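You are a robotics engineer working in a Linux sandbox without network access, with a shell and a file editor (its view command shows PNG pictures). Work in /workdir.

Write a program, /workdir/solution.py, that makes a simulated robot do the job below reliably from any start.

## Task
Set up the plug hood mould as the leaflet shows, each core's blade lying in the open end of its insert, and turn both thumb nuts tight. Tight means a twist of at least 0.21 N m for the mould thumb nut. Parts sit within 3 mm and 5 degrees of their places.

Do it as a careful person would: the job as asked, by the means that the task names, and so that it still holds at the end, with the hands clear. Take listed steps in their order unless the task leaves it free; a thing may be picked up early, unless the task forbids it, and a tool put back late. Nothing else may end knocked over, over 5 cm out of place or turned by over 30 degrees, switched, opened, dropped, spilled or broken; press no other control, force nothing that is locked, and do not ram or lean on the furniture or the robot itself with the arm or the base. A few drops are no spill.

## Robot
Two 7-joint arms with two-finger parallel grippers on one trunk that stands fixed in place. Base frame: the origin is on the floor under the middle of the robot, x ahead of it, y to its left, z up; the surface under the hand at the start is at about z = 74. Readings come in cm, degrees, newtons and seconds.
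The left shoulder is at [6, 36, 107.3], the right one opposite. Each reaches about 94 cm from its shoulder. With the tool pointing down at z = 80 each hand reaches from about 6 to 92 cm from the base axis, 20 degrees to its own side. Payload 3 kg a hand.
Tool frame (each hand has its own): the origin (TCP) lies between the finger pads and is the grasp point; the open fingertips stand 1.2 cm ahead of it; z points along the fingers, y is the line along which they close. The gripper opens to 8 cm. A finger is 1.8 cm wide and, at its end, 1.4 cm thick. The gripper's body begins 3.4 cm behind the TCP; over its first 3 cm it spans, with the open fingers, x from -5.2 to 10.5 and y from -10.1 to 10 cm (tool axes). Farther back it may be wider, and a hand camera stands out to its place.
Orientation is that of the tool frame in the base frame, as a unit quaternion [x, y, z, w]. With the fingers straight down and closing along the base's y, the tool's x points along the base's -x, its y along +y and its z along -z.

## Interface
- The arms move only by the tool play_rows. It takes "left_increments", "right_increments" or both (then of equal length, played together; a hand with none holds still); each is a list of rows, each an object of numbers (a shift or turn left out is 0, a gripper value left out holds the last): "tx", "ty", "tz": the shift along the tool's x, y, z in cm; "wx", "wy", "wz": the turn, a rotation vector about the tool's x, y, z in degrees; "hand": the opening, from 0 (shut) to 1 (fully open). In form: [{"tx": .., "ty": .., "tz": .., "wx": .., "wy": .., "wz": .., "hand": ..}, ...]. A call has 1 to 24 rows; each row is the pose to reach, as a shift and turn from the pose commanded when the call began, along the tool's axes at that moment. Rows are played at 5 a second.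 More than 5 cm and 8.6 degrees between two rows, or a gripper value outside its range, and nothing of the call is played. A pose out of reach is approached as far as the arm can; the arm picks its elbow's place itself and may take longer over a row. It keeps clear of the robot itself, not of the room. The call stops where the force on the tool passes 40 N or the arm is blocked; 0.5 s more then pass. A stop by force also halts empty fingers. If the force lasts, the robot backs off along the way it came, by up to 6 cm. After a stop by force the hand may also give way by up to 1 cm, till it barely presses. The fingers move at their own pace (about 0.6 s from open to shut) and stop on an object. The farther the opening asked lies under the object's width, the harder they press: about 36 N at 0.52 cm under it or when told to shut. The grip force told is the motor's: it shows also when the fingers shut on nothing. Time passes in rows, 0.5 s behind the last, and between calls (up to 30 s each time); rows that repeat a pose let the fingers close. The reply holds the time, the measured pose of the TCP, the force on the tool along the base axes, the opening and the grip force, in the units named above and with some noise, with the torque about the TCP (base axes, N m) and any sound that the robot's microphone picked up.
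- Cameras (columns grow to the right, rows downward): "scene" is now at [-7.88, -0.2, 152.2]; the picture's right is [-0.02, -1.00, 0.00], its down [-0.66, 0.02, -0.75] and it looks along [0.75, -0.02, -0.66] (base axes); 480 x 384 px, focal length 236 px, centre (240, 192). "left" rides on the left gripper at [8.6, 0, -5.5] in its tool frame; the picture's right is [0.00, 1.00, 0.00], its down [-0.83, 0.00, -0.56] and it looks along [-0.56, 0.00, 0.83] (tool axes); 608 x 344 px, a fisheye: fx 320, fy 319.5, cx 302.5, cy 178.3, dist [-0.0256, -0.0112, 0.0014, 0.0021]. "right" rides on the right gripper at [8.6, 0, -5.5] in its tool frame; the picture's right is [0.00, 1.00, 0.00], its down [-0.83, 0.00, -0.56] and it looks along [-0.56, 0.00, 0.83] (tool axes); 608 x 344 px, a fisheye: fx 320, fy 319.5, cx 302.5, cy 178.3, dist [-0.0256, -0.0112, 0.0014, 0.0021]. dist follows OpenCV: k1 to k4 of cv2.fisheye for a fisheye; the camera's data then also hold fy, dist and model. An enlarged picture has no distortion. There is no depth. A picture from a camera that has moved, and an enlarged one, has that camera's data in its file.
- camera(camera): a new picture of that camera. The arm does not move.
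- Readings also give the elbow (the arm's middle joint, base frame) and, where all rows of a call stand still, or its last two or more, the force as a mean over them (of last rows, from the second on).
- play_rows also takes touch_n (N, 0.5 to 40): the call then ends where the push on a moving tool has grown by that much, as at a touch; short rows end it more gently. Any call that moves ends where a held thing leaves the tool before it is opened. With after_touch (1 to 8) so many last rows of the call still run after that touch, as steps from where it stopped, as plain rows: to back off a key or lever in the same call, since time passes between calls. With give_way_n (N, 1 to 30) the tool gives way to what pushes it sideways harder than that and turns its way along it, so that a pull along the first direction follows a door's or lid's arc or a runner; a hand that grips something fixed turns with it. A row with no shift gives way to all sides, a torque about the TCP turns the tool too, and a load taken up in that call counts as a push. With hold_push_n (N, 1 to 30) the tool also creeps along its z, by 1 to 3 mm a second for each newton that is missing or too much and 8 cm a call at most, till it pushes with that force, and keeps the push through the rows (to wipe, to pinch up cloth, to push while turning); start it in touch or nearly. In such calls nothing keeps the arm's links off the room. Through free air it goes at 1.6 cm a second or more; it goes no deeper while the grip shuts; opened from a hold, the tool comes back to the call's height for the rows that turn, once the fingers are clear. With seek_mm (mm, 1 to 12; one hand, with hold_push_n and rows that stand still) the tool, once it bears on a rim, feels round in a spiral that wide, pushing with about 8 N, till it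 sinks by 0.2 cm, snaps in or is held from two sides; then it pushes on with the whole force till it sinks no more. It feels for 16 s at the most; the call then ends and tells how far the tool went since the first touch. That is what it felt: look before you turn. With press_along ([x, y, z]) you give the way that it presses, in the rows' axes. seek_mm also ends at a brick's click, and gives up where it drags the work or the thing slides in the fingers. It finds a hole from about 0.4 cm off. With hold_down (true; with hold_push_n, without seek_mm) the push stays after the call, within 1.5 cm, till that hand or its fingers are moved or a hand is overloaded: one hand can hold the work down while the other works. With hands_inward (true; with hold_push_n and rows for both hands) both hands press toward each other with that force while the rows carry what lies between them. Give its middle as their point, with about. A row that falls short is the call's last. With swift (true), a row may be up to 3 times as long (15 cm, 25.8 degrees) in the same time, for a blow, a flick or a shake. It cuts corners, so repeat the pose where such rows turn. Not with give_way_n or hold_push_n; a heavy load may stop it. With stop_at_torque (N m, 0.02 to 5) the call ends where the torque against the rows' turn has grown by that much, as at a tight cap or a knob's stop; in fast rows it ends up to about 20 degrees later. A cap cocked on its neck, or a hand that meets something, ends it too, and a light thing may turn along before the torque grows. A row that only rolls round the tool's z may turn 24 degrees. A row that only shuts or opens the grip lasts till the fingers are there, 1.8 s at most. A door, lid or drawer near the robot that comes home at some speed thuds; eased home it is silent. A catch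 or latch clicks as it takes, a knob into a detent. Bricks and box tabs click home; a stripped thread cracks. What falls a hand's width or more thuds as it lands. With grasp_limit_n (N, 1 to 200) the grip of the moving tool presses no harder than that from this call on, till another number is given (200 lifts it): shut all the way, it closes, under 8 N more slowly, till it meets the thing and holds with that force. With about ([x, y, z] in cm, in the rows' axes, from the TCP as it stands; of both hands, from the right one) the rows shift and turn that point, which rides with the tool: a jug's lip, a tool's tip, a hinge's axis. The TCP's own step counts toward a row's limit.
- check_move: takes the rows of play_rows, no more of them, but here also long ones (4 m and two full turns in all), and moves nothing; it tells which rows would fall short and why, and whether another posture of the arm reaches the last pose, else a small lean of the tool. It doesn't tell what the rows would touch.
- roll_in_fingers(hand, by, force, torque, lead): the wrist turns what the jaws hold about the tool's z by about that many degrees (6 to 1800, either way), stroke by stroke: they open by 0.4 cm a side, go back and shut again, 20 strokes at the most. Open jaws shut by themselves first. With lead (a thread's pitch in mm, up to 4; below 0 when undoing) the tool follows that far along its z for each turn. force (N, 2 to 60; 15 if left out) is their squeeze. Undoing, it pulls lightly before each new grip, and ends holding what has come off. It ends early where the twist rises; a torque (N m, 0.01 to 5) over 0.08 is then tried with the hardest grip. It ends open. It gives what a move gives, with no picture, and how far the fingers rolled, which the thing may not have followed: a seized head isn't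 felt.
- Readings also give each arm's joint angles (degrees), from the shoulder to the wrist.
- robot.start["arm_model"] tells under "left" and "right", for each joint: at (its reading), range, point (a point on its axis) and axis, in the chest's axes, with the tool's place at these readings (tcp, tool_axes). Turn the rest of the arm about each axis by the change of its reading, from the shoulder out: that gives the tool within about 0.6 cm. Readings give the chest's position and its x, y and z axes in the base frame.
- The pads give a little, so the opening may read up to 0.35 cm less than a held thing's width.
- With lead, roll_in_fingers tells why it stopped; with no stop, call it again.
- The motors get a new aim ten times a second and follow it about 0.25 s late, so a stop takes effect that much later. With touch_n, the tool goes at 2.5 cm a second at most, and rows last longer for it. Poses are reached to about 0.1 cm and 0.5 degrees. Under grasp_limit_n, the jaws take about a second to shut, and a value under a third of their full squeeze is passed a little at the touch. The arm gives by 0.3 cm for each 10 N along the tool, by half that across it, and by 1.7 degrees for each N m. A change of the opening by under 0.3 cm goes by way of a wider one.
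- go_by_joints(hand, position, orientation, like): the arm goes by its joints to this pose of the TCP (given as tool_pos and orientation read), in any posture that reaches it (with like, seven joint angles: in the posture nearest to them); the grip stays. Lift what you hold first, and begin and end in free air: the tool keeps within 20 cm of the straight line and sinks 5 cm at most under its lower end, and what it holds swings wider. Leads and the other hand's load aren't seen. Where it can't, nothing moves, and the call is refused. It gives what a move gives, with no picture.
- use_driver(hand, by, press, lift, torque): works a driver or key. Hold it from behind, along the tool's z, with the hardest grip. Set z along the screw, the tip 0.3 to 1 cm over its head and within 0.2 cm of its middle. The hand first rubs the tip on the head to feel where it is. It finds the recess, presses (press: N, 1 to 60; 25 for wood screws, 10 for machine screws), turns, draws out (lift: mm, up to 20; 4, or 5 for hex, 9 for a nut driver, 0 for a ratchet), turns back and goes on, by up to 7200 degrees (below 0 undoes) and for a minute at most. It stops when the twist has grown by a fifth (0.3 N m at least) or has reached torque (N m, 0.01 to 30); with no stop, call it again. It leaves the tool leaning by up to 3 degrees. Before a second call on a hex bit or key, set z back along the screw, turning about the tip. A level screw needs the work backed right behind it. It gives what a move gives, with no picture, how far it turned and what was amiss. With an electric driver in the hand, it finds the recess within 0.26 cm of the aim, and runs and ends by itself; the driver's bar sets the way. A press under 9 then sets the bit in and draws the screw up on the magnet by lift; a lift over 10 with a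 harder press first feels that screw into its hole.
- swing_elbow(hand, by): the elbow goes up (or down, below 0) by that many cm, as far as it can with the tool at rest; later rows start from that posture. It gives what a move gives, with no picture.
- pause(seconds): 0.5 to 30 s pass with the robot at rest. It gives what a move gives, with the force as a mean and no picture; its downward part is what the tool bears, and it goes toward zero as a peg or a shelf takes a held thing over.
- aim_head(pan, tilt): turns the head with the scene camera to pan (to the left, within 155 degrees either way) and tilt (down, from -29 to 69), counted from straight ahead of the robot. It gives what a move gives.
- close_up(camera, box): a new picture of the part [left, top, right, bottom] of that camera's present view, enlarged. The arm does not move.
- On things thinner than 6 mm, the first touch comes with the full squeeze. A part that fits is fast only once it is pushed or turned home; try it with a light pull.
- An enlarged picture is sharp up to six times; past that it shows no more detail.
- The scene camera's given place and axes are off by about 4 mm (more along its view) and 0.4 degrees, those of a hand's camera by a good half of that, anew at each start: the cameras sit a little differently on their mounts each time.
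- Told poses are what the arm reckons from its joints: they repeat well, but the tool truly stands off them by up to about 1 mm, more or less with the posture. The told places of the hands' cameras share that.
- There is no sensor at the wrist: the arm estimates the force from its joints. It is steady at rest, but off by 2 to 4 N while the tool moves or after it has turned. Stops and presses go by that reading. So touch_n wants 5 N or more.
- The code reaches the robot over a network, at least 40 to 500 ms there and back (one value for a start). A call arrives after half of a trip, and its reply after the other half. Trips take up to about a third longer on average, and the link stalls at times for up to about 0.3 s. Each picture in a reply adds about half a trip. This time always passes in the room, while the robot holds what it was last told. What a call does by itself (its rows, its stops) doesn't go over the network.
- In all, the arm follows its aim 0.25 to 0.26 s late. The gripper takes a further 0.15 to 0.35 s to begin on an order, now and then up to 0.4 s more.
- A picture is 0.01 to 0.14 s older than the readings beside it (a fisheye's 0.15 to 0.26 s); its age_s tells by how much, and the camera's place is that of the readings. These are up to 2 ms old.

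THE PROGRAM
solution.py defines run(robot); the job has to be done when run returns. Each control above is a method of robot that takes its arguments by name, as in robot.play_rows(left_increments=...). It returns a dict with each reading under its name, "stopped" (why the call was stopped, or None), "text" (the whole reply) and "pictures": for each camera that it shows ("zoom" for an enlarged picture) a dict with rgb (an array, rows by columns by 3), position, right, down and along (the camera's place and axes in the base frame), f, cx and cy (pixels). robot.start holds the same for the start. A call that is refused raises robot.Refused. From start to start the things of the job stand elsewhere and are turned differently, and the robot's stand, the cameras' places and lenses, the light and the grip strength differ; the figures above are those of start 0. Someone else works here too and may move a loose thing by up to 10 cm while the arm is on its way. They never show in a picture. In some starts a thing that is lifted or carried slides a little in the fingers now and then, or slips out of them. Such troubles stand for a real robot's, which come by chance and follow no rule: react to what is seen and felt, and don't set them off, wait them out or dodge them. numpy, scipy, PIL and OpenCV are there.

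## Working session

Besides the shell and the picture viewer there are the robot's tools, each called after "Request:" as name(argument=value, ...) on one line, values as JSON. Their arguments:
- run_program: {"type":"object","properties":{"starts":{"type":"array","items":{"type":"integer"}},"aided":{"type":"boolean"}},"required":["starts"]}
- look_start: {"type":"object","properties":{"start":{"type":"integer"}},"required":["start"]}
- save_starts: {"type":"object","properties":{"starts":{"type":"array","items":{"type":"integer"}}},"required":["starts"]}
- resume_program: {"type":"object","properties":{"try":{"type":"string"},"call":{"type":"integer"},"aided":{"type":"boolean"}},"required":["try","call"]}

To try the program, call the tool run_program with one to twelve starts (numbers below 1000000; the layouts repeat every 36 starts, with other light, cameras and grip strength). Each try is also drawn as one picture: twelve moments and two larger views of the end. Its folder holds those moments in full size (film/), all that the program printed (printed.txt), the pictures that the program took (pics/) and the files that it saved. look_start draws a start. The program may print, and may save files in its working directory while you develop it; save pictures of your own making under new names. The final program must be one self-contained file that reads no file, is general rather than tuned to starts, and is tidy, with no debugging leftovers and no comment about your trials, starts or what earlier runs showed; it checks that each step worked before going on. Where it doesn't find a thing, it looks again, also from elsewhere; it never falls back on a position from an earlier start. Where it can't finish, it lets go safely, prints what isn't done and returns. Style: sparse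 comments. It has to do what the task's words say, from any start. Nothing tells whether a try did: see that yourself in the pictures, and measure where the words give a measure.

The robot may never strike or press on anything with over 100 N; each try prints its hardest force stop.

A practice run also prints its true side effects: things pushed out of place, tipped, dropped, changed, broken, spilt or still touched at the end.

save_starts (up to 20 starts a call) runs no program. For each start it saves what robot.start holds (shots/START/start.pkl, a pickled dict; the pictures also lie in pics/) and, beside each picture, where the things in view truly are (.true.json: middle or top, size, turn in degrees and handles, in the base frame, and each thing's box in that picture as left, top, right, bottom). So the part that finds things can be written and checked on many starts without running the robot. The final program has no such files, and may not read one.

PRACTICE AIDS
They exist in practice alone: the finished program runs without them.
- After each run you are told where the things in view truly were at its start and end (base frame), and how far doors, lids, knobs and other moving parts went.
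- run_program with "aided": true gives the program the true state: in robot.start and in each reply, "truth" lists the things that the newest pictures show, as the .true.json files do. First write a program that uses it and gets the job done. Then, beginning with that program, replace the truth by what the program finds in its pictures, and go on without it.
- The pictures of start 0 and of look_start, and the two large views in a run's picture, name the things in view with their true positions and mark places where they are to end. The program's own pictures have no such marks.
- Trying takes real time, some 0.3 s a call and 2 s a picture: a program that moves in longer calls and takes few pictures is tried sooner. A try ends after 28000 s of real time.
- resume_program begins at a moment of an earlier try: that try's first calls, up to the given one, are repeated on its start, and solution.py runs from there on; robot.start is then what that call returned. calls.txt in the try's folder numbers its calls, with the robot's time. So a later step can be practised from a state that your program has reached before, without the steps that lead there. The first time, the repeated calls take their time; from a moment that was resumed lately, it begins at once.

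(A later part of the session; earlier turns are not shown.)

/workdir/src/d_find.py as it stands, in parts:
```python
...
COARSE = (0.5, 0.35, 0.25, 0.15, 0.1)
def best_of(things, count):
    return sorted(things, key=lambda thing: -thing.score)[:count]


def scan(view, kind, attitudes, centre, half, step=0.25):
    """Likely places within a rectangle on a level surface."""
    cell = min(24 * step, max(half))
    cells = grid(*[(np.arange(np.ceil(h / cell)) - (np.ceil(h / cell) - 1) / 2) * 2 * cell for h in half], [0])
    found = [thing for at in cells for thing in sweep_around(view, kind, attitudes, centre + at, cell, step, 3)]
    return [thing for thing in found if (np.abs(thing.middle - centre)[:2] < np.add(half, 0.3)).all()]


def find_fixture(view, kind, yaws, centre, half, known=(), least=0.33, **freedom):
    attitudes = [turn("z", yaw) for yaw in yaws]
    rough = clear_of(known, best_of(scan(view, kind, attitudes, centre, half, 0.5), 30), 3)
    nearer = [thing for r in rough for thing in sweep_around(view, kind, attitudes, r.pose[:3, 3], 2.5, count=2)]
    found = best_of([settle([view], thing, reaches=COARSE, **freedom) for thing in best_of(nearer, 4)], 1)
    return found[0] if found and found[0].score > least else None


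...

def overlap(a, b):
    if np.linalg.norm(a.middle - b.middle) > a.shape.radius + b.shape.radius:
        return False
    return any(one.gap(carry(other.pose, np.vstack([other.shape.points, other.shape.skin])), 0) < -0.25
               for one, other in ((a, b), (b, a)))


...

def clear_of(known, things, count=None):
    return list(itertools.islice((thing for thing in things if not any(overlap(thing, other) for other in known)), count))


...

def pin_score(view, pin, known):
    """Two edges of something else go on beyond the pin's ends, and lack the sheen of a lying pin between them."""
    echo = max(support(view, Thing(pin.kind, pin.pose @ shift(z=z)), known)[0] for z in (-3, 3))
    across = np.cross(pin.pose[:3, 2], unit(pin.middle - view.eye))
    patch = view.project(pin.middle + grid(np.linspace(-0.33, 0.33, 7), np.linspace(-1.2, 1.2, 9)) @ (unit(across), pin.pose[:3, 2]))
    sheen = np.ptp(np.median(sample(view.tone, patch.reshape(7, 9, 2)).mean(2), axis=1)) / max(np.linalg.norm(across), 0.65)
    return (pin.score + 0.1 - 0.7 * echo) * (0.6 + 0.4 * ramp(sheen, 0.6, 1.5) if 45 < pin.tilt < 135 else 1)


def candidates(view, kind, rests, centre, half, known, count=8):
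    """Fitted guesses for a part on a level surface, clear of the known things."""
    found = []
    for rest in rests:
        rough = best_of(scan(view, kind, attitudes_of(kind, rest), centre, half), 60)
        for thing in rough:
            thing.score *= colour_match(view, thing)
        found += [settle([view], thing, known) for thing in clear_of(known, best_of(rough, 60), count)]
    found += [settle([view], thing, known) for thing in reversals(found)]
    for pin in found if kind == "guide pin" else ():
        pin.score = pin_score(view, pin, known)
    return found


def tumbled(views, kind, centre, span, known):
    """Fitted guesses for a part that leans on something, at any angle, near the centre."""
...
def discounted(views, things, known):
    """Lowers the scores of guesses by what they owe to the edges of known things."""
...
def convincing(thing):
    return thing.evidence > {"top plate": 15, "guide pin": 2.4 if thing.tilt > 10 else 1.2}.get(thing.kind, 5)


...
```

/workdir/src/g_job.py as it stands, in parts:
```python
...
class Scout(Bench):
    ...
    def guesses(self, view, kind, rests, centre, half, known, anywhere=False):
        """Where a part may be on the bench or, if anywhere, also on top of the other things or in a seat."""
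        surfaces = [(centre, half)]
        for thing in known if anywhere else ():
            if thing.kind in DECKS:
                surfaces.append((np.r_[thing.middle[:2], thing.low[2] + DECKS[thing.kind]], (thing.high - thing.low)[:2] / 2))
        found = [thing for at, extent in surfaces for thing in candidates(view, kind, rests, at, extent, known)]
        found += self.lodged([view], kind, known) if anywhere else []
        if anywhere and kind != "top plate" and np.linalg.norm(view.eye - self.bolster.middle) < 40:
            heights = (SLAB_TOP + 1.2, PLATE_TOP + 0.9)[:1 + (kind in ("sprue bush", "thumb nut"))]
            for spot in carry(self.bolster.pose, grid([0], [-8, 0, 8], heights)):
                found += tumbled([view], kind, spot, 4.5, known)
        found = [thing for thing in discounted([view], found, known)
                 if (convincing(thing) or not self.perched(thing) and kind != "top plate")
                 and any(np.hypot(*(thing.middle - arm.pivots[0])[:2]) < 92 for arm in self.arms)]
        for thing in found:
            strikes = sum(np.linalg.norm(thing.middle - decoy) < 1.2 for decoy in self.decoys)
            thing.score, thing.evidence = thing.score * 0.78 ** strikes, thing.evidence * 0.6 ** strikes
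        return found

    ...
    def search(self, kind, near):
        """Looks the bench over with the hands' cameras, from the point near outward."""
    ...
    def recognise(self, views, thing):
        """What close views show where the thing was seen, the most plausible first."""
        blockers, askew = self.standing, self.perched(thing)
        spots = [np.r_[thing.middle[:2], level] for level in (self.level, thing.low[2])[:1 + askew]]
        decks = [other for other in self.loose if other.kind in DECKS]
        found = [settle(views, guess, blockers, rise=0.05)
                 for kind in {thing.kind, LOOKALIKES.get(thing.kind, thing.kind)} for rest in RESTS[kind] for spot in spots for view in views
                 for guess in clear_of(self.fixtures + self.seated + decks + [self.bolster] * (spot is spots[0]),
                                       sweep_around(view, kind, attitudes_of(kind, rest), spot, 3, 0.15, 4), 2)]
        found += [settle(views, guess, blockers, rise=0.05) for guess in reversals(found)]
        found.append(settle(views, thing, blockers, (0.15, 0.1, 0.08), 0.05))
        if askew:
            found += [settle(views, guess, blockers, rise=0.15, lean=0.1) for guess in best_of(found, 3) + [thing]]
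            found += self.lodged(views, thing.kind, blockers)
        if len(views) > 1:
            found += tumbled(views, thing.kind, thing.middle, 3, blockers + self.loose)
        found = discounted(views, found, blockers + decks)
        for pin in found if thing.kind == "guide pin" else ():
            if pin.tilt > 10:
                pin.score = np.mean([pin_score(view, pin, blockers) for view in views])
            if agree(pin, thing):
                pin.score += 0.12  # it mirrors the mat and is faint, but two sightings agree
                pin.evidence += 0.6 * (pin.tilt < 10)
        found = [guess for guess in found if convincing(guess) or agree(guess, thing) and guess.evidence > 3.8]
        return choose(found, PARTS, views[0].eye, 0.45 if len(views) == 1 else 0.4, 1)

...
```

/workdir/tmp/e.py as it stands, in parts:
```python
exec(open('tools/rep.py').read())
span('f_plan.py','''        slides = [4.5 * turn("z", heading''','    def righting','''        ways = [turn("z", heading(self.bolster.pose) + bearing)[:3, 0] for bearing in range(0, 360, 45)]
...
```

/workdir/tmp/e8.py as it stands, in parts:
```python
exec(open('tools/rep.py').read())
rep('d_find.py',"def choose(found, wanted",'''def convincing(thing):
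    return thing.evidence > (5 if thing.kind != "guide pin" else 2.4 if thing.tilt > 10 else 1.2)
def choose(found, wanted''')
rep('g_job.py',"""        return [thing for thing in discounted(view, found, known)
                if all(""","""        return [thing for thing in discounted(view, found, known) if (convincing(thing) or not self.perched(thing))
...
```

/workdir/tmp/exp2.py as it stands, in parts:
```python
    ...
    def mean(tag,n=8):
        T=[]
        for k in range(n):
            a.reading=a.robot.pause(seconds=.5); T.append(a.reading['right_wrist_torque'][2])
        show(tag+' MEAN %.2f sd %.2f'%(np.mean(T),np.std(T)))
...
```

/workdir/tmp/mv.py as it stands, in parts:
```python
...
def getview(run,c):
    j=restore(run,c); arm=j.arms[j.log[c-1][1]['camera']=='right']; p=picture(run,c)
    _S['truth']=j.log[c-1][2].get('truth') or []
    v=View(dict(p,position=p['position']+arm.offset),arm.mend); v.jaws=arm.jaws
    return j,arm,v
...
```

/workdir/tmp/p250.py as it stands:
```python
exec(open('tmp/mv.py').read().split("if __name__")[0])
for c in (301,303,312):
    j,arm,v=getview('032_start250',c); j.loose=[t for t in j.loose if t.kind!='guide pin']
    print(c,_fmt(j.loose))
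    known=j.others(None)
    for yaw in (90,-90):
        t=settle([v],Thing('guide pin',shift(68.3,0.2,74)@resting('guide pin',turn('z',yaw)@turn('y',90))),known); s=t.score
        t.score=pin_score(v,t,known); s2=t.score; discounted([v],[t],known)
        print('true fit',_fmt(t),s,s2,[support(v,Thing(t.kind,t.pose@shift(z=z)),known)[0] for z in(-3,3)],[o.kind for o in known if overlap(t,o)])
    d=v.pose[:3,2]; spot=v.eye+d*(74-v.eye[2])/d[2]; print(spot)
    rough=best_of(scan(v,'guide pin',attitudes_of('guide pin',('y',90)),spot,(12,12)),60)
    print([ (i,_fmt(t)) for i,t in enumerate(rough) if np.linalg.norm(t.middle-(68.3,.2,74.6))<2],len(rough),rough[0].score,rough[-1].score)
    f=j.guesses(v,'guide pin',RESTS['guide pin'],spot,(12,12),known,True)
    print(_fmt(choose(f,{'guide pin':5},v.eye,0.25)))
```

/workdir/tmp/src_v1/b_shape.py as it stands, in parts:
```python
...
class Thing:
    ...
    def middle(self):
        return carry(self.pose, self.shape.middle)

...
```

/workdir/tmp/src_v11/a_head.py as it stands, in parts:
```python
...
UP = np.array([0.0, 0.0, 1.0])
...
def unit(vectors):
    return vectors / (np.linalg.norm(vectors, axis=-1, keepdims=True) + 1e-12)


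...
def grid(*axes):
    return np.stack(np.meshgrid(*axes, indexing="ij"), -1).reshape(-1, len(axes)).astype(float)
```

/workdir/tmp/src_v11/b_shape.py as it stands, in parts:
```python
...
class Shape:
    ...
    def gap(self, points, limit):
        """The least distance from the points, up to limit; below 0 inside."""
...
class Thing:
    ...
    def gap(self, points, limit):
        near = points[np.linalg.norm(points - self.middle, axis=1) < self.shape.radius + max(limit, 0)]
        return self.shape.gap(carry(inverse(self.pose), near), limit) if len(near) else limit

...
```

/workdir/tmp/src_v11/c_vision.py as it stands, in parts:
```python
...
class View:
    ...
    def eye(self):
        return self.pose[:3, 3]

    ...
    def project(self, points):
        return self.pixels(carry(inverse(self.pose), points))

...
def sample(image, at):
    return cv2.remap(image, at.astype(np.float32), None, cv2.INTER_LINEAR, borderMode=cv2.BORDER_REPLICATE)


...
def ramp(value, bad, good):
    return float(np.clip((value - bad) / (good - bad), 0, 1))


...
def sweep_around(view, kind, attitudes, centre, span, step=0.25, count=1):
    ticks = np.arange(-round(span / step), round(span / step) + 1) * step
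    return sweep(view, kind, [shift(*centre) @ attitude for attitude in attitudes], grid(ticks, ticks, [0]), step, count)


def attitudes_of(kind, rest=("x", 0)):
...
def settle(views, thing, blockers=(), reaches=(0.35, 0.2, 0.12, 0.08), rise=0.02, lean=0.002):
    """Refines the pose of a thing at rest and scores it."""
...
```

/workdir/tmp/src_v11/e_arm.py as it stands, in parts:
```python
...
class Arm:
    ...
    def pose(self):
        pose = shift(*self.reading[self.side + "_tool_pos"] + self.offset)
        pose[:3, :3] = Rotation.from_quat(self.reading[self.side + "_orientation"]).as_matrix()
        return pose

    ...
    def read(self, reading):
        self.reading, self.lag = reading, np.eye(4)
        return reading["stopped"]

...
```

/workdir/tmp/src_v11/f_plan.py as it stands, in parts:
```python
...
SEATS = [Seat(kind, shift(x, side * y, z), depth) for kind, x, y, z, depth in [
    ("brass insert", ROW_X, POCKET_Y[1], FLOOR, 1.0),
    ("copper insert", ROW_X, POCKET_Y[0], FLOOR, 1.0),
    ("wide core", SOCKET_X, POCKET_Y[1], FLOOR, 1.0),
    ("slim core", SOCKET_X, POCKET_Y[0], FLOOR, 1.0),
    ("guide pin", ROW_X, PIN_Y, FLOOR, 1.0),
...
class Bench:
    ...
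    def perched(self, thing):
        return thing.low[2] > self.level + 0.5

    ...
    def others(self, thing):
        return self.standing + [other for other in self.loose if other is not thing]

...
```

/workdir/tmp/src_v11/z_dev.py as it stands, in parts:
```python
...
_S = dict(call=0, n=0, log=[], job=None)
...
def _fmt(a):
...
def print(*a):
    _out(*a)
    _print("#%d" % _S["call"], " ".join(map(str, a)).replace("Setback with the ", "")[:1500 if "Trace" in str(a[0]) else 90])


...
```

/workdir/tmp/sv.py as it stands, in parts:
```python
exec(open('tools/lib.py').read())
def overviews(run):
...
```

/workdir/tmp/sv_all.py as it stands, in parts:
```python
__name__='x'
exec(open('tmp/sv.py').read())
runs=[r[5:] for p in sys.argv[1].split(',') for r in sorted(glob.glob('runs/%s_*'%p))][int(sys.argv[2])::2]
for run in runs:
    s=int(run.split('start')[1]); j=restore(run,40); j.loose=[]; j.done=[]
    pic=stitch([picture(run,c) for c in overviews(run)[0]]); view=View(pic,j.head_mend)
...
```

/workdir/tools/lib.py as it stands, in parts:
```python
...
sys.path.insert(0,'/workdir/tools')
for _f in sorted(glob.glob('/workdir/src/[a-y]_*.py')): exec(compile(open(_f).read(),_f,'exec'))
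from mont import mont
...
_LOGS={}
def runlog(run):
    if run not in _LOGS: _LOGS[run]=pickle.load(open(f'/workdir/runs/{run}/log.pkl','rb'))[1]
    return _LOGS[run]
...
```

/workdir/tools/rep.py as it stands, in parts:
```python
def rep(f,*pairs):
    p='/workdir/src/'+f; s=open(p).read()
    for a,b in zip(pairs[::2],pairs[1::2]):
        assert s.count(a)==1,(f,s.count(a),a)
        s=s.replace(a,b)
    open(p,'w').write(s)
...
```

View /workdir/tmp/p.png

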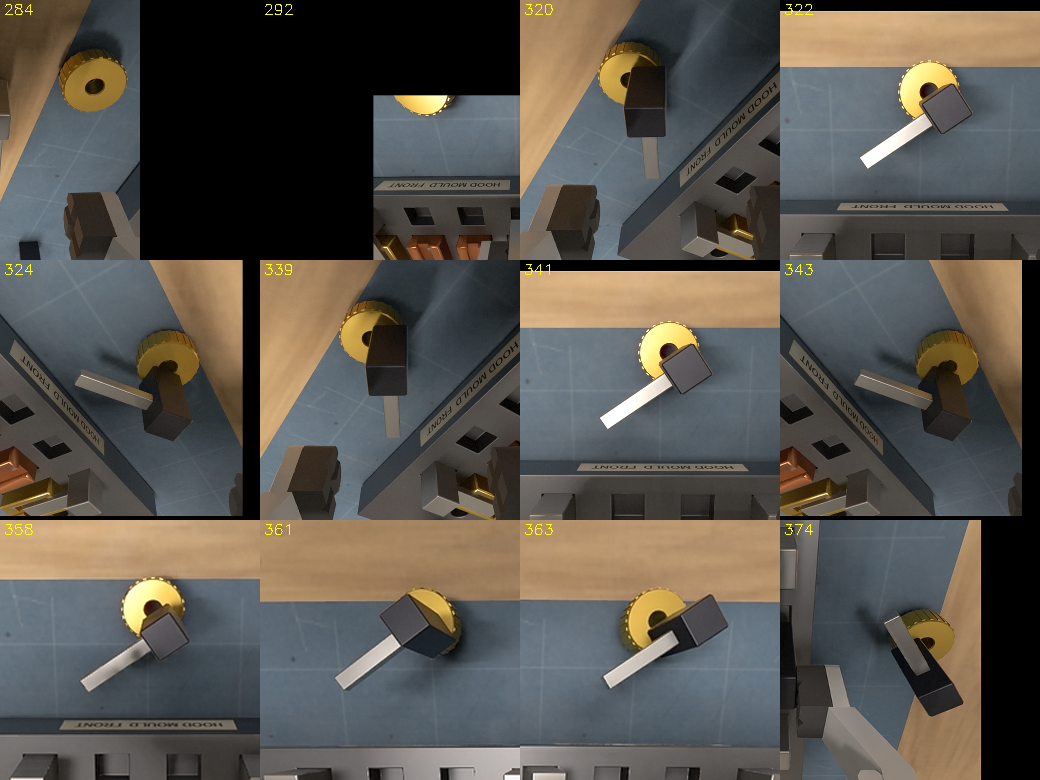

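```bash
cd /workdir && cat > tmp/e1.py <<'E'
exec(open('tools/rep.py').read())
rep('g_job.py','''            found += tumbled(views, thing.kind, thing.middle, 3, blockers + self.loose)
''','''            found += tumbled(views, thing.kind, thing.middle, 3, blockers + self.loose)
            found += [settle(views, guess, blockers, COARSE, 0.4, 0.03) for rise in (0.8, 1.6, 2.4)
                      for guess in sweep_around(views[0], thing.kind, [thing.pose], UP * rise, 3.6, 0.2)]
''')
rep('d_find.py','''def scan(view, kind, attitudes, centre, half, step=0.25):
    """Likely places within a rectangle on a level surface."""
''','''def scan(view, kind, attitudes, centre, half, known=(), step=0.25):
    """Likely places within a rectangle on a level surface, clear of the known things."""
''','''    found = [thing for at in cells for thing in sweep_around(view, kind, attitudes, centre + at, cell, step, 3)]
''','''    found = [thing for at in cells for thing in clear_of(known, sweep_around(view, kind, attitudes, centre + at, cell, step, 15), 3)]
''','''    rough = clear_of(known, best_of(scan(view, kind, attitudes, centre, half, 0.5), 30), 3)
''','''    rough = clear_of(known, best_of(scan(view, kind, attitudes, centre, half, step=0.5), 30), 3)
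''','''        rough = best_of(scan(view, kind, attitudes_of(kind, rest), centre, half), 60)
''','''        rough = best_of(scan(view, kind, attitudes_of(kind, rest), centre, half, known), 60)
''','''for thing in clear_of(known, best_of(rough, 60), count)]''','''for thing in best_of(rough, count)]''')
E
python3 tmp/e1.py; cat > tmp/p257.py <<'E'
exec(open('tmp/mv.py').read().split("if __name__")[0])
V=[getview('032_start257',c) for c in (320,322,324)]; j=V[0][0]
th=min([t for t in j.loose if t.kind=='slim core'],key=lambda t:abs(t.middle[1]+11)); j.loose.remove(th)
print(_fmt(j.recognise([v[2] for v in V],th)))
E
OMP_NUM_THREADS=1 python3 tmp/p257.py
cat > tmp/gl.py <<'E'
# lying-pin candidates in all search looks and pin surveys, with features
__name__='x'
exec(open('tmp/mv.py').read().split("if __name__")[0])
import re
def glint(view,pin):
    ax=pin.pose[:3,2]; across=unit(np.cross(ax,unit(pin.middle-view.eye)))
    U=np.linspace(-.7,.7,15); W=np.r_[np.linspace(-1.3,1.3,7),-2.8,2.8]
    I=sample(view.tone,view.project(pin.middle+grid(U,W)@(across,ax)).reshape(15,9,2)).mean(2)
    prof=np.median(I[:,:7],1); k=3+prof[3:12].argmax(); c=I[k,:7].min()
    return c-prof[:k].min(),c-prof[k:].min(),c-I[k,7],c-I[k,8]
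R=[]
for run in [r[5:] for r in sorted(glob.glob('runs/02[1-7]_*')+glob.glob('runs/03[12]_*'))][int(sys.argv[1])::2]:
    L=open(f'runs/{run}/trace.txt').read()
    if 'search guide pin' not in L and 'guide pin is not in the f' not in L and not re.search(r'inspect \w+ guide pin[^>]*t9',L): continue
    log=runlog(run); n=0
    for c,l in enumerate(log,1):
        if c<40 or 'zoom' not in l[3] or l[1]['camera']=='scene': continue
        j=None
        b=l[1]['box']
        if b[2]-b[0]<330 or n>7: continue
        j,arm,v=getview(run,c)
        if SEATS[min(len(j.done),13)].kind!='guide pin' or v.eye[2]<93: continue
        n+=1
        a=(arm.pose@arm.mount)[:3,2]; spot=v.eye+a*(j.level-v.eye[2])/a[2]
        j.loose=[t for t in j.loose if t.kind!='guide pin' or t.tilt<10]; known=j.others(None)
        T=[np.array(t['centre']) for t in _S['truth'] if t['name']=='guide pin' and t['tilt']>80 and np.abs(t['centre']-spot)[:2].max()<12]
        F=discounted([v],candidates(v,'guide pin',[('y',90)],spot,(12,12),known),known)
        for t in F: R.append((run,c,any(np.linalg.norm(t.middle-p)<.7 for p in T),any(np.linalg.norm(t.middle-p)<3 for p in T),t.score,t.evidence,glint(v,t),t.middle))
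        for p in T:
            m=[r for r in R if r[:2]==(run,c) and r[2]]
            print(run,c,p,[np.round([r[4],r[5],*r[6]],2) for r in sorted(m,key=lambda r:-r[4])[:1]],flush=True)
    _LOGS.clear()
pickle.dump(R,open('tmp/gl%s.pkl'%sys.argv[1],'wb'))
E
(OMP_NUM_THREADS=1 timeout 540 python3 tmp/gl.py 0 > tmp/o0.txt & OMP_NUM_THREADS=1 timeout 540 python3 tmp/gl.py 1 > tmp/o1.txt; wait); cat tmp/o0.txt tmp/o1.txt | cut -c1-130
```

```text
[slim core[ 54.1  -11.74  77.19] h-56 t0 s0.78 e21.3 {0.00 -0.04 -0.01 h0 T0}]
022_start169 255 [66.8 19.5 74.6] [array([ 0.54,  1.82,  2.68,  3.68, -0.56,  2.13])]
023_start169 232 [66.8 19.5 74.6] [array([ 0.28,  0.13,  0.92,  1.46, -3.9 ,  0.34])]
031_start234 329 [55.2 -0.4 74.6] [array([ 0.22, -0.13,  6.34,  7.53,  5.08,  6.27])]
031_start234 331 [55.2 -0.4 74.6] [array([0.3 , 0.66, 5.41, 6.58, 5.79, 4.61])]
031_start234 337 [55.2 -0.4 74.6] [array([0.53, 3.13, 7.62, 5.49, 5.39, 4.55])]
031_start234 388 [55.2 -0.4 74.6] [array([0.47, 3.  , 6.22, 7.77, 6.12, 6.11])]
031_start234 390 [55.2 -0.4 74.6] [array([0.28, 0.43, 2.96, 1.94, 1.12, 2.27])]
031_start234 417 [55.2 -0.4 74.6] [array([0.46, 2.84, 6.28, 7.76, 6.24, 6.18])]
031_start234 419 [55.2 -0.4 74.6] [array([0.35, 1.35, 7.2 , 8.36, 7.84, 6.32])]
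032_start246 290 [76.  -7.8 74.6] [array([0.4 , 1.81, 3.18, 2.25, 2.78, 1.21])]
032_start246 294 [76.  -7.8 74.6] [array([0.54, 3.39, 3.3 , 2.91, 2.19, 2.32])]
032_start250 301 [68.3  0.2 74.6] [array([0.46, 2.09, 6.19, 4.63, 5.79, 7.  ])]
032_start250 303 [68.3  0.2 74.6] []
032_start250 307 [68.3  0.2 74.6] []
032_start250 365 [68.3  0.2 74.6] [array([0.51, 1.75, 6.08, 4.53, 5.69, 6.97])]
032_start250 367 [68.3  0.2 74.6] [array([0.23, 0.85, 7.02, 2.62, 5.84, 4.83])]
032_start250 369 [68.3  0.2 74.6] []
032_start252 380 [74.3  7.8 74.6] [array([0.2 , 0.43, 6.52, 3.27, 5.19, 4.82])]
022_start179 255 [ 57.5 -18.1  74.6] [array([0.39, 1.64, 3.96, 6.27, 0.67, 2.82])]
022_start179 257 [ 57.5 -18.1  74.6] [array([0.45, 2.24, 6.31, 9.09, 3.8 , 5.73])]
022_start179 259 [ 57.5 -18.1  74.6] [array([ 0.28,  0.34,  1.82,  2.04, -0.03,  0.7 ])]
025_start205 268 [66.8 19.5 74.6] [array([0.49, 1.46, 3.26, 2.15, 1.44, 1.24])]
```

```bash
cd /workdir && python3 - <<'E'
import pickle,numpy as np
R=pickle.load(open('tmp/gl0.pkl','rb'))+pickle.load(open('tmp/gl1.pkl','rb'))
F=[r for r in R if not r[3]]
print(len(F),len({r[:2] for r in R}))
g=np.array([min(r[6]) for r in F]); print(np.percentile(g,[50,90,95,98,99,100]))
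for r in sorted(F,key=lambda r:-min(r[6]))[:10]: print(r[0],r[1],np.round([r[4],r[5],*r[6]],1),r[7].round())
print()
for r in sorted(F,key=lambda r:-r[4]*r[5])[:14]: print(r[0],r[1],np.round([r[4],r[5],*r[6]],2),r[7].round())
E
sed -n 1,58p src/c_vision.py
```

```text
1002 95
[-0.53686047  0.13145494  0.23706727  0.35048809  0.38711835  0.53877068]
022_start129 268 [0.1 1.4 1.2 0.5 0.6 4. ] [ 50. -20.  75.]
022_start169 251 [0.2 1.6 1.1 0.5 0.7 4.2] [ 50. -20.  75.]
022_start129 268 [0.2 1.3 0.5 1.1 3.9 0.5] [ 50. -20.  75.]
032_start250 329 [0.2 1.  0.7 0.6 0.5 1.5] [68. 22. 75.]
022_start169 251 [0.2 1.4 0.5 1.  4.2 0.6] [ 50. -20.  75.]
032_start250 329 [0.2 1.1 0.6 0.8 1.5 0.4] [68. 22. 75.]
022_start129 272 [0.3 2.  6.  0.8 0.4 6.7] [ 88. -18.  75.]
023_start180 240 [0.2 3.2 0.4 0.4 0.5 0.6] [73. 27. 75.]
022_start129 272 [0.3 2.  0.8 5.9 6.7 0.4] [ 88. -18.  75.]
023_start180 240 [0.2 3.1 0.4 0.4 0.6 0.5] [73. 27. 75.]

032_start250 329 [0.55 3.05 0.11 4.48 6.64 4.15] [88. 13. 75.]
021_start134 236 [ 0.45  3.5   4.49  0.86  3.9  -0.17] [88. 15. 75.]
032_start250 329 [0.48 3.08 4.5  0.13 4.1  6.59] [88. 13. 75.]
032_start248 305 [0.4  3.45 0.38 5.12 6.06 0.2 ] [88.  1. 75.]
032_start248 291 [0.47 2.88 4.63 0.63 5.23 0.25] [88. -2. 75.]
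021_start140 371 [ 0.43  2.86  3.75  0.35  4.43 -0.07] [88. 15. 75.]
032_start248 291 [0.36 3.18 0.65 4.65 0.15 5.33] [88. -2. 75.]
031_start234 392 [0.41 2.69 5.38 0.5  4.99 0.23] [88. -2. 75.]
032_start250 367 [0.35 3.16 5.11 0.25 0.17 6.29] [88. -5. 75.]
032_start248 305 [0.34 3.18 5.09 0.38 0.24 5.92] [88.  1. 75.]
021_start134 236 [ 0.35  3.03  0.88  4.59 -0.11  4.06] [88. 15. 75.]
031_start241 259 [0.34 3.06 6.28 0.87 0.2  6.46] [ 88. -19.  75.]
032_start250 303 [0.35 2.94 5.41 0.4  0.25 7.1 ] [88. -5. 75.]
032_start246 294 [ 0.59  1.72  5.77 -0.08  0.01  3.64] [ 78. -18.  75.]
# ---------------------------------------------------------------- seeing

def told_pose(picture):
    u, _, vt = np.linalg.svd(np.stack([picture["right"], picture["down"], picture["along"]], 1))
    pose = shift(*picture["position"])
    pose[:3, :3] = u @ vt
    return pose


class View:
    """An undistorted picture. mend turns the camera's told pose into its true one; jaws stand in front of it."""

    def __init__(self, picture, mend=np.eye(4), jaws=()):
        self.rgb = np.asarray(picture["rgb"], np.float32)
        self.tone = cv2.GaussianBlur(np.sqrt(self.rgb + 6), (0, 0), 0.8)
        self.size = np.array(self.rgb.shape[1::-1])
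        self.focal, self.centre = picture["f"], np.array([picture["cx"], picture["cy"]]) - 0.5
        self.told = told_pose(picture)
        self.pose = self.told @ mend
        self.jaws, self.reliefs = jaws, {}

    @property
    def eye(self):
        return self.pose[:3, 3]

    def pixels(self, local):
        return self.centre + self.focal * local[..., :2] / np.maximum(local[..., 2:], 0.5)

    def project(self, points):
        return self.pixels(carry(inverse(self.pose), points))

    def contains(self, pixels, border=3):
        return ((pixels > border) & (pixels < self.size - 1 - border)).all(-1)

    def scale(self, point):
        return self.focal / max((point - self.eye) @ self.pose[:3, 2], 3)

    def relief(self, shrink):
        """For each of eight directions, how plain an edge of that direction is near each pixel."""
        if shrink not in self.reliefs:
            tone = self.tone[:self.size[1] // shrink * shrink, :self.size[0] // shrink * shrink]
            tone = cv2.resize(tone, None, fx=1 / shrink, fy=1 / shrink, interpolation=cv2.INTER_AREA)
            gx, gy = cv2.Sobel(tone, -1, 1, 0) / 8, cv2.Sobel(tone, -1, 0, 1) / 8
            xx, xy, yy = (gx * gx).sum(2), (gx * gy).sum(2), (gy * gy).sum(2)
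            strength, direction = (xx + yy) / (xx + yy + 0.07), np.arctan2(2 * xy, xx - yy)
            maps = []
            for k in range(8):
                fitting = (255 * strength * np.maximum(np.cos(direction - k * np.pi / 4), 0) ** 2).astype(np.uint8)
                near = cv2.dilate(fitting, np.ones((3, 3), np.uint8))
                maps.append(np.maximum(near, cv2.dilate(near, np.ones((3, 3), np.uint8)) // 2))
                maps[-1][[0, -1]] = maps[-1][:, [0, -1]] = 50
            self.reliefs[shrink] = np.stack(maps)
        return self.reliefs[shrink]

    def slopes(self, pixels, normals, reach):
        """The edge strength along each normal, at half-pixel steps within reach."""
        steps = np.arange(-np.ceil(reach) - 1, np.ceil(reach) + 1.01, 0.5)
        profile = 0
```

```bash
cd /workdir && cat > tmp/e1.py <<'E'
exec(open('tools/rep.py').read())
rep('d_find.py','''def overlap(a, b):''','''def overlap(a, b, depth=0.25):''',''', 0) < -0.25
''',''', 0) < -depth
''','''def clear_of(known, things, count=None):
    return list(itertools.islice((thing for thing in things if not any(overlap(thing, other) for other in known)), count))
''','''def clear_of(known, things, count=None, depth=0.25):
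    return list(itertools.islice((thing for thing in things if not any(overlap(thing, other, depth) for other in known)), count))
''','''cell, step, 15), 3)]''','''cell, step, 15), 3, 0.45)]''',
'''def pin_score(view, pin, known):''','''def shading(view, pin, across, along):
    """The brightness at these distances across and along the pin."""
    axes = unit(np.cross(pin.pose[:3, 2], pin.middle - view.eye)), pin.pose[:3, 2]
    return sample(view.tone, view.project(pin.middle + grid(across, along) @ axes).reshape(len(across), -1, 2)).mean(2)


def glint(view, pin):
    """From 0 to 1, how plainly a bright streak runs along the pin and ends with it."""
    tones = shading(view, pin, np.linspace(-0.7, 0.7, 15), np.r_[np.linspace(-1.3, 1.3, 7), -2.8, 2.8])
    profile = np.median(tones[:, :7], axis=1)
    peak = 3 + profile[3:-3].argmax()
    return ramp(tones[peak, :7].min() - max(profile[:peak].min(), profile[peak:].min(), *tones[peak, 7:]), 0.5, 2.5)


def pin_score(view, pin, known):''',
'''    across = np.cross(pin.pose[:3, 2], unit(pin.middle - view.eye))
    patch = view.project(pin.middle + grid(np.linspace(-0.33, 0.33, 7), np.linspace(-1.2, 1.2, 9)) @ (unit(across), pin.pose[:3, 2]))
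    sheen = np.ptp(np.median(sample(view.tone, patch.reshape(7, 9, 2)).mean(2), axis=1)) / max(np.linalg.norm(across), 0.65)
''','''    sheen = np.ptp(np.median(shading(view, pin, np.linspace(-0.33, 0.33, 7), np.linspace(-1.2, 1.2, 9)), axis=1))
    sheen /= max(np.linalg.norm(np.cross(pin.pose[:3, 2], unit(pin.middle - view.eye))), 0.65)
''','''        pin.score = pin_score(view, pin, known)
    return found
''','''        pin.score = pin_score(view, pin, known)
    return clear_of(known, found)
''')
rep('g_job.py','''        found = [thing for thing in discounted([view], found, known)
                 if (convincing(thing) or not self.perched(thing) and kind != "top plate")
''','''        for pin in found if anywhere and kind == "guide pin" else ():
            pin.score, pin.evidence = (pin.score, pin.evidence) + glint(view, pin) * np.array([0.25, 2])
        found = [thing for thing in discounted([view], found, known)
                 if (convincing(thing) or not self.perched(thing) and kind != "top plate")
                 and all(other.gap(thing.middle[None], 1) > 0.5 for other in known if other.kind == "leaflet")
''')
E
python3 tmp/e1.py; sed -i 's/^    d=v.pose.*/    a=(arm.pose@arm.mount)[:3,2]; spot=v.eye+a*(74-v.eye[2])\/a[2]/; /true fit/d; /rough/d; /print(c,_fmt(j.loose))/d; s/(301,303,312)/(301,303,307,365,367,369)/; s/v.eye,0.25/v.eye,0.36/' tmp/p250.py; OMP_NUM_THREADS=1 python3 tmp/p250.py; sed -i "s/j.loose=\[\]; j.done=\[\]/j.loose=[]; j.done=[]; _LOGS.clear()/" tmp/sv_all.py; (OMP_NUM_THREADS=1 timeout 560 python3 tmp/sv_all.py 024,025,026,027 0 > tmp/o0.txt & OMP_NUM_THREADS=1 timeout 560 python3 tmp/sv_all.py 024,025,026,027 1 > tmp/o1.txt; wait); cat tmp/o0.txt tmp/o1.txt | awk '$2<14 || NF>4' ; cat tmp/o?.txt | wc -l
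```

```text
[guide pin[68.75  0.3  74.6 ] h93 t90 s0.72 e4.0 {0.45 0.10 0.00 h0 T90}]
[guide pin[64.47 -2.04 77.01] h180 t90 s0.38 e2.5 {WRONG -3.83 -2.24 2.41 h0 T90}]
[guide pin[64.27 -5.52 77.01] h179 t90 s0.88 e3.9 {WRONG -4.03 -5.72 2.41 h0 T90}]
[guide pin[68.77  0.3  74.6 ] h94 t90 s0.68 e3.8 {0.47 0.10 0.00 h0 T90}]
[]
[]
169 13 minsat 0.78 guide T[3.] F[0.8 0.4]
196 14 minsat 0.78 wide T[4.2] F[]
204 14 minsat 0.73 guide T[4.3 2.5] F[1.8 1.3]
206 14 minsat 0.74 wide T[5.2] F[]
208 14 minsat 0.76 guide T[3.4 2.4] F[1.9 0.9]
195 14 minsat 0.73 guide T[3.7] F[]
197 14 minsat 0.73 guide T[2.9 2.6] F[1.7 0.7]
203 13 minsat 0.73 guide T[3.2 1.1] F[2.1]
205 13 minsat 0.77 guide T[2.8] F[0.4]
209 14 minsat 0.76 guide T[2.9 1.6] F[1.1 0.4]
215 14 minsat 0.79 brass T[6.4 4.5] F[2.8] | sprue T[5.1] F[3.1 1.1]
219 14 minsat 0.77 guide T[2.5 2.2] F[1.5]
231 14 minsat 0.77 guide T[3.3 1.1] F[0.7]
233 14 minsat 0.73 wide T[4.6 3.1] F[2.6] | guide T[2.8 2.3] F[1.8 0.5]
48
```

```bash
cd /workdir && cat > tmp/e1.py <<'E'
exec(open('tools/rep.py').read())
rep('d_find.py','''    return clear_of(known, found)
''','''    return found
''')
rep('g_job.py','''        for pin in found if anywhere and kind == "guide pin" else ():
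''','''        for pin in [pin for pin in found if not self.perched(pin)] if anywhere and kind == "guide pin" else ():
''')
E
python3 tmp/e1.py; OMP_NUM_THREADS=1 python3 tmp/p250.py; sed -e "s#/workdir/src/\[a-y\]#/workdir/tmp/src_v11/[a-y]#" tools/lib.py > tools/lib_old.py; sed 's#tools/lib.py#tools/lib_old.py#' tmp/sv.py > tmp/sv_old.py; sed 's#tmp/sv.py#tmp/sv_old.py#' tmp/sv_all.py > tmp/sv_all_old.py;  (OMP_NUM_THREADS=1 timeout 520 python3 tmp/sv_all_old.py 024,025,026,027 0 > tmp/o0.txt & OMP_NUM_THREADS=1 timeout 520 python3 tmp/sv_all_old.py 024,025,026,027 1 > tmp/o1.txt; wait); cat tmp/o0.txt tmp/o1.txt | awk '$2<14 || NF>4' ; cat tmp/o?.txt | wc -l
```

```text
[guide pin[68.75  0.3  74.6 ] h93 t90 s0.72 e4.0 {0.45 0.10 0.00 h0 T90}]
[guide pin[64.28  0.24 77.01] h-179 t90 s0.65 e3.4 {WRONG -4.02 0.04 2.41 h0 T90}; guide pin[64.47 -2.04 77.01] h180 t90 s0.36 e2.4 {WRONG -3.83 -2.24 2.41 h0 T90}; guide pin[67.78  0.24 74.6 ] h-90 t90 s0.36 e2.1 {-0.52 0.04 0.00 h0 T90}]
[guide pin[60.59  6.88 74.6 ] h-1 t90 s0.47 e1.3 {WRONG -7.71 6.68 -0.00 h0 T90}]
[guide pin[68.77  0.3  74.6 ] h94 t90 s0.68 e3.8 {0.47 0.10 0.00 h0 T90}]
[guide pin[64.32  0.24 77.01] h-179 t90 s0.70 e3.6 {WRONG -3.98 0.04 2.41 h0 T90}]
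[]
169 13 minsat 0.78 guide T[3.] F[0.8 0.4]
196 14 minsat 0.78 wide T[4.2] F[]
204 14 minsat 0.73 guide T[4.3 2.5] F[1.8 1.3]
206 14 minsat 0.74 wide T[5.2] F[2.1]
208 14 minsat 0.76 wide T[5.8 3.7] F[3.4 1.3] | guide T[3.4 2.4] F[1.9 0.9]
195 14 minsat 0.73 guide T[3.7] F[]
197 14 minsat 0.73 guide T[2.9 2.6] F[1.7 0.7]
203 13 minsat 0.73 wide T[6.8 5.1] F[3.2 1.6] | guide T[3.2 1.1] F[2.1]
205 13 minsat 0.77 guide T[2.8] F[0.4]
209 14 minsat 0.76 guide T[2.9 1.6] F[1.1 0.4]
215 14 minsat 0.79 brass T[6.4 4.5] F[2.8]
219 14 minsat 0.77 guide T[2.5 2.2] F[1.5]
231 14 minsat 0.77 guide T[3.3 1.1] F[0.7]
233 14 minsat 0.73 wide T[4.6 3.1] F[2.9 2.6] | guide T[2.8 2.3] F[1.8 0.5]
48
```

```bash
cd /workdir && tools/build.sh && cat > tools/unused.py <<'E'
import ast,re,collections
s=open('/workdir/solution.py').read(); t=ast.parse(s)
names=collections.Counter(re.findall(r'[A-Za-z_]\w*',s))
for n in ast.walk(t):
    if isinstance(n,(ast.FunctionDef,ast.ClassDef)) and names[n.name]<2: print('unused def',n.name)
    if isinstance(n,ast.Name) and isinstance(n.ctx,ast.Store) and names[n.id]<2: print('unused',n.id)
    if isinstance(n,ast.Attribute) and isinstance(n.ctx,ast.Store) and names[n.attr]<2: print('unused attr',n.attr)
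    if isinstance(n,ast.FunctionDef):
        loads={m.id for m in ast.walk(n) if isinstance(m,ast.Name) and isinstance(m.ctx,ast.Load)}
        for m in ast.walk(n):
            if isinstance(m,ast.Name) and isinstance(m.ctx,ast.Store) and m.id not in loads and m.id!='_': print('local',n.name,m.id)
            if isinstance(m,ast.arg) and m.arg not in loads and m.arg!='self': print('arg',n.name,m.arg)
print('note' in names, max(map(len,s.split('\n'))))
E
python3 tools/unused.py; cat src/e_arm.py
```

```text
1985 lines
unused def run
False 141
# ---------------------------------------------------------------- arms

def hull_points(boxes, spacing):
    clouds = []
    for box in np.reshape(boxes, (-1, 3, 2)):
        points = grid(*[np.linspace(a, b, int(np.ceil((b - a) / spacing)) + 1) for a, b in box])
        clouds.append(points[(np.isclose(points, box[:, 0]) | np.isclose(points, box[:, 1])).any(1)])
    return np.vstack(clouds)


DOWN = turn("y", 180)
FINGER = hull_points([-0.9, 0.9, 0, 1, -3.4, 1.2], 0.35)
FINGER[:, 1] *= np.interp(FINGER[:, 2], [-2.3, -0.55, 1.2], [2.6, 1.5, 1.42])
HAND = np.vstack([hull_points([[-2, 2, -10.1, 10.1, -10.7, -3.4], [-5.2, -2, -1.6, 1.6, -8, -4.2], [2, 8, -1.2, 1.2, -10, -7.2],
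                               [-3.3, 3.3, 4, 9.3, -14, -10.5], [0, 0, -10.3, -4.5, -12.3, -11.4]], 0.9),
                  carry(shift(9.2, 0, -6.6) @ turn("y", -34), hull_points([-1.42, 1.42] * 3, 0.75)),
                  *[carry(turn("z", angle), grid([4.6], [0], range(-27, -10))) for angle in range(0, 360, 12)]])
LINK_RADIUS = 5.9
ROW_KEYS = ("tx", "ty", "tz", "wx", "wy", "wz")
SHAPES["palm"] = Shape().box(-2.1, 2.1, -10.1, 10.1, -10, -3.3, edges=False)
SHAPES["finger"] = Shape().solid(FINGER[FINGER[:, 2] > -0.6]).solid(FINGER[FINGER[:, 2] < -0.4])


def fingers(opening):
    one = FINGER + (0, opening / 2, 0)
    return np.vstack([one, one * (1, -1, 1)])


def between(start, end, stride, degrees=8.0, roll=None):
    """Evenly spaced poses up to end. roll says roughly how far the tool turns about its z on the way."""
    step = inverse(start) @ end
    lean = swing(UP, step[:3, 2])
    spin = heading(twist(np.r_[0, 0, 0, -lean]) @ step)
    if roll is not None:
        spin = roll + wrap(spin - roll)
    angle = abs(spin) + np.degrees(np.linalg.norm(lean))
    count = int(np.ceil(max(np.linalg.norm(step[:3, 3]) / stride, angle / degrees, 1e-6)))
    return [start @ twist(np.r_[step[:3, 3], lean] * t) @ turn("z", spin * t) for t in np.arange(1, count + 1) / count]


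class Arm:
    def __init__(self, robot, side):
        self.robot, self.side, self.sign = robot, side, 1 if side == "left" else -1
        self.reading, self.mend, self.offset = robot.start, np.eye(4), np.zeros(3)
        self.lag = np.eye(4)  # from the measured pose to the commanded one, from which rows count
        self.mount = inverse(self.pose) @ told_pose(robot.start["pictures"][side])
        self.lens = robot.start["pictures"][side]
        model, chest = robot.start["arm_model"][side], shift(*robot.start["chest position"])
        chest[:3, :3] = np.transpose(robot.start["chest axes"])
        self.pivots, self.axes = carry(chest, model["point"]), unit(np.array(model["axis"]) @ chest[:3, :3].T)
        self.zero, self.tool = np.radians(model["at"]), self.pose
        self.low, self.high = np.radians(np.transpose(model["range"]) + [[5], [-5]])
        self.low[3] = np.radians(41)  # the arm is straight before the elbow reaches its stop
        self.home = shift(36, 48 * self.sign, 106) @ DOWN

    @property
    def pose(self):
        pose = shift(*self.reading[self.side + "_tool_pos"] + self.offset)
        pose[:3, :3] = Rotation.from_quat(self.reading[self.side + "_orientation"]).as_matrix()
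        return pose

    @property
    def opening(self):
        return self.reading[self.side + "_gripper_width"]

    @property
    def squeeze(self):
        return self.reading[self.side + "_gripper_force"]

    @property
    def jaws(self):
        sides = [self.pose @ turn("z", angle) @ shift(y=self.opening / 2) for angle in (0, 180)]
        return [Thing("palm", self.pose)] + [Thing("finger", pose) for pose in sides]

    @property
    def joints(self):
        return np.radians(self.reading[self.side + "_joint angles"])

    def chain(self, joints):
        frames = [np.eye(4)]
        for pivot, axis, angle in zip(self.pivots, self.axes, joints - self.zero):
            motion = twist([0, 0, 0, *axis * angle])
            motion[:3, 3] = pivot - motion[:3, :3] @ pivot
            frames.append(frames[-1] @ motion)
        turns, places = np.array(frames[:7])[:, :3, :3], np.array(frames[:7])[:, :3, 3]
        return frames[7] @ self.tool, (turns @ self.pivots[..., None])[..., 0] + places, (turns @ self.axes[..., None])[..., 0]

    def reaches(self, poses):
        """A quick test: whether the wrist can be near enough to the shoulder."""
        way = poses[..., :3, 3] - 20.7 * poses[..., :3, 2] - self.pivots[0]
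        along = (way * poses[..., :3, 2]).sum(-1)
        return np.hypot(along, np.sqrt((way ** 2).sum(-1) - along ** 2) - 8.8) < 71.5

    def posture(self, pose, joints=None):
        """Joint angles that reach the pose, or None: those that follow from the given ones, else with the elbow up."""
        way = pose[:3, 3] - 20.7 * pose[:3, 2] - self.pivots[0]
        if not self.reaches(pose):
            return None
        following = joints is not None
        if not following:
            bearing = np.degrees(np.arctan2(way[1], way[0]))
            yaw = heading(twist(np.r_[0, 0, 0, swing(pose[:3, 2], -UP)]) @ pose @ DOWN)
            out = np.hypot(*way[:2]) - 55
            joints = np.radians([-self.sign * bearing, 20 + 1.4 * out, 0, 125 - 2 * out, 0, 35,
                                 wrap(self.sign * (yaw - bearing) + 45) - 45])
        ease = np.ones(7) if following else np.array([1, 1, 0.25, 1, 0.6, 1, 1])
        for _ in range(16):
            tool, pivots, axes = self.chain(joints)
            error = np.r_[(pose[:3, 3] - tool[:3, 3]) / 30, cv2.Rodrigues(pose[:3, :3] @ tool[:3, :3].T)[0].ravel()]
            if np.linalg.norm(error) < 0.004:
                return joints if following or abs(joints[2]) < 1.3 else None
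            rates = np.c_[np.cross(axes, tool[:3, 3] - pivots) / 30, axes].T * ease
            step = ease * (rates.T @ np.linalg.solve(rates @ rates.T + 2e-4 * np.eye(6), error))
            joints = np.clip(joints + step / max(1, 2.5 * np.abs(step).max()), self.low, self.high)
            if following:
                ease[(joints == self.low) | (joints == self.high)] = 0.03
        return None

    def strain(self, joints):
        margin = np.degrees(np.minimum(joints - self.low, self.high - joints))
        return np.maximum(1 - margin / 25, 0).sum() * 0.5 + 0.3 * (joints[2] ** 2 + 0.3 * joints[4] ** 2)

    def links(self, joints):
        """Centres of balls that cover the wrist and the forearm."""
        tool, pivots, axes = self.chain(joints)
        wrist, elbow, bulge = pivots[4], pivots[3], -7.5 * self.sign * axes[5]
        return np.vstack([0.6 * wrist + 0.4 * carry(tool, (0, 0, -20.7)), np.linspace(wrist, elbow, 10),
                          np.linspace(wrist + bulge, (wrist + elbow + bulge) / 2, 5)])

    def read(self, reading):
        self.reading, self.lag = reading, np.eye(4)
        return reading["stopped"]

    def send(self, steps, opening=None, **options):
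        grip = {} if opening is None else {"hand": float(min(opening / 8, 1))}
        rows = [dict(zip(ROW_KEYS, np.r_[step[:3], np.degrees(step[3:])].tolist()), **grip) for step in steps]
        aim = self.pose @ self.lag @ twist(steps[-1])
        stopped = self.read(self.robot.play_rows(**{self.side + "_increments": rows}, **options))
        lag, way = untwist(inverse(self.pose) @ aim), unit(steps[-1][:3] - steps[0][:3])
        if stopped:
            lag[:3] -= way * (lag[:3] @ way)
        if np.linalg.norm(lag[:3]) < 0.3 and np.linalg.norm(lag[3:]) < 0.02:
            self.lag = twist(0.85 * lag)
        return stopped

    def play(self, poses, opening=None, **options):
        """Follows the poses. Returns why it stopped short, or None."""
        for first in range(0, len(poses), 20):
            origin = inverse(self.pose @ self.lag)
            if self.send([untwist(origin @ pose) for pose in poses[first:first + 20]], opening, **options):
                return self.reading["stopped"]
        return None

    def rest(self):
        self.send(np.zeros((3, 6)))

    def raise_elbow(self):
        if abs(np.sin(self.joints[1]) * np.sin(self.joints[2])) > 0.36:
            self.read(self.robot.swing_elbow(hand=self.side, by=20))

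    def unwind(self):
        self.read(self.robot.go_by_joints(hand=self.side, position=self.home[:3, 3].tolist(), orientation=[0, 1, 0, 0],
                                          like=np.degrees(self.posture(self.home)).tolist()))

    def glide(self, goal, stride=1.5):
        stopped = self.play(between(self.pose, goal, stride) + [goal])
        if stopped:
            raise Setback(stopped)

    def feel(self, goal, stride, force=7):
        """Moves toward the goal until it meets something."""
        return self.play(between(self.pose, goal, stride), touch_n=force)

    def lower(self, goal, within):
        """Feels its way straight down onto the goal. Gives how far short it stops."""
        for _ in range(2):
            short = self.pose[2, 3] - goal[2, 3]
            if short > within:
                self.play([shift(z=z) @ goal for z in np.arange(short - 0.04, -0.26, -0.12)], touch_n=7)
        return self.pose[2, 3] - goal[2, 3]

    def set_opening(self, opening):
        for _ in range(3):
            if not self.send(np.zeros((1, 6)), opening):
                return

    def roll(self, degrees, opening, stride=23.9):
        angles = np.linspace(0, degrees, int(abs(degrees) / stride) + 2)
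        if self.send([untwist(turn("z", angle)) for angle in angles], opening):
            raise Setback(self.reading["stopped"])

    def roll_to_middle(self):
        """The roll about the tool's z that brings the last joint to the middle of its range."""
        return self.sign * np.degrees(self.joints[6] - (self.low[6] + self.high[6]) / 2)

    def turn_until(self, torque):
        """Screws on for a turn at the most. Tells whether the twist rose to the torque."""
        stopped = self.read(self.robot.roll_in_fingers(hand=self.side, by=360, force=60, torque=torque, lead=10 * THREAD_PITCH))
        return "twist" in (stopped or "")

    def facing(self, point, distance, yaw, pitch):
        """The pose of the tool in which its camera looks at the point."""
        attitude = turn("z", yaw) @ DOWN @ turn("y", pitch)
        return shift(*point - carry(attitude @ self.mount, UP * distance)) @ attitude

    def look(self, point, span):
        """An enlarged view of what lies within span of the point."""
        local = carry(inverse(self.pose @ self.mount), point)
        size = np.array(self.lens["rgb"].shape[1::-1])
        centre = unit(local[:2]) * self.lens["f"] * np.radians(angle_between(local, UP)) + (self.lens["cx"], self.lens["cy"])
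        wide = np.clip(self.lens["f"] * span / max(local[2], 1), 60, 280)
        centre = np.clip(centre, (wide, 30), size - (wide, 30))
        half = np.minimum(wide, np.minimum(centre, size - centre))
        picture = self.robot.close_up(camera=self.side, box=np.r_[centre - half, centre + half].tolist())["pictures"]["zoom"]
        return View(dict(picture, position=picture["position"] + self.offset), self.mend, self.jaws)
```

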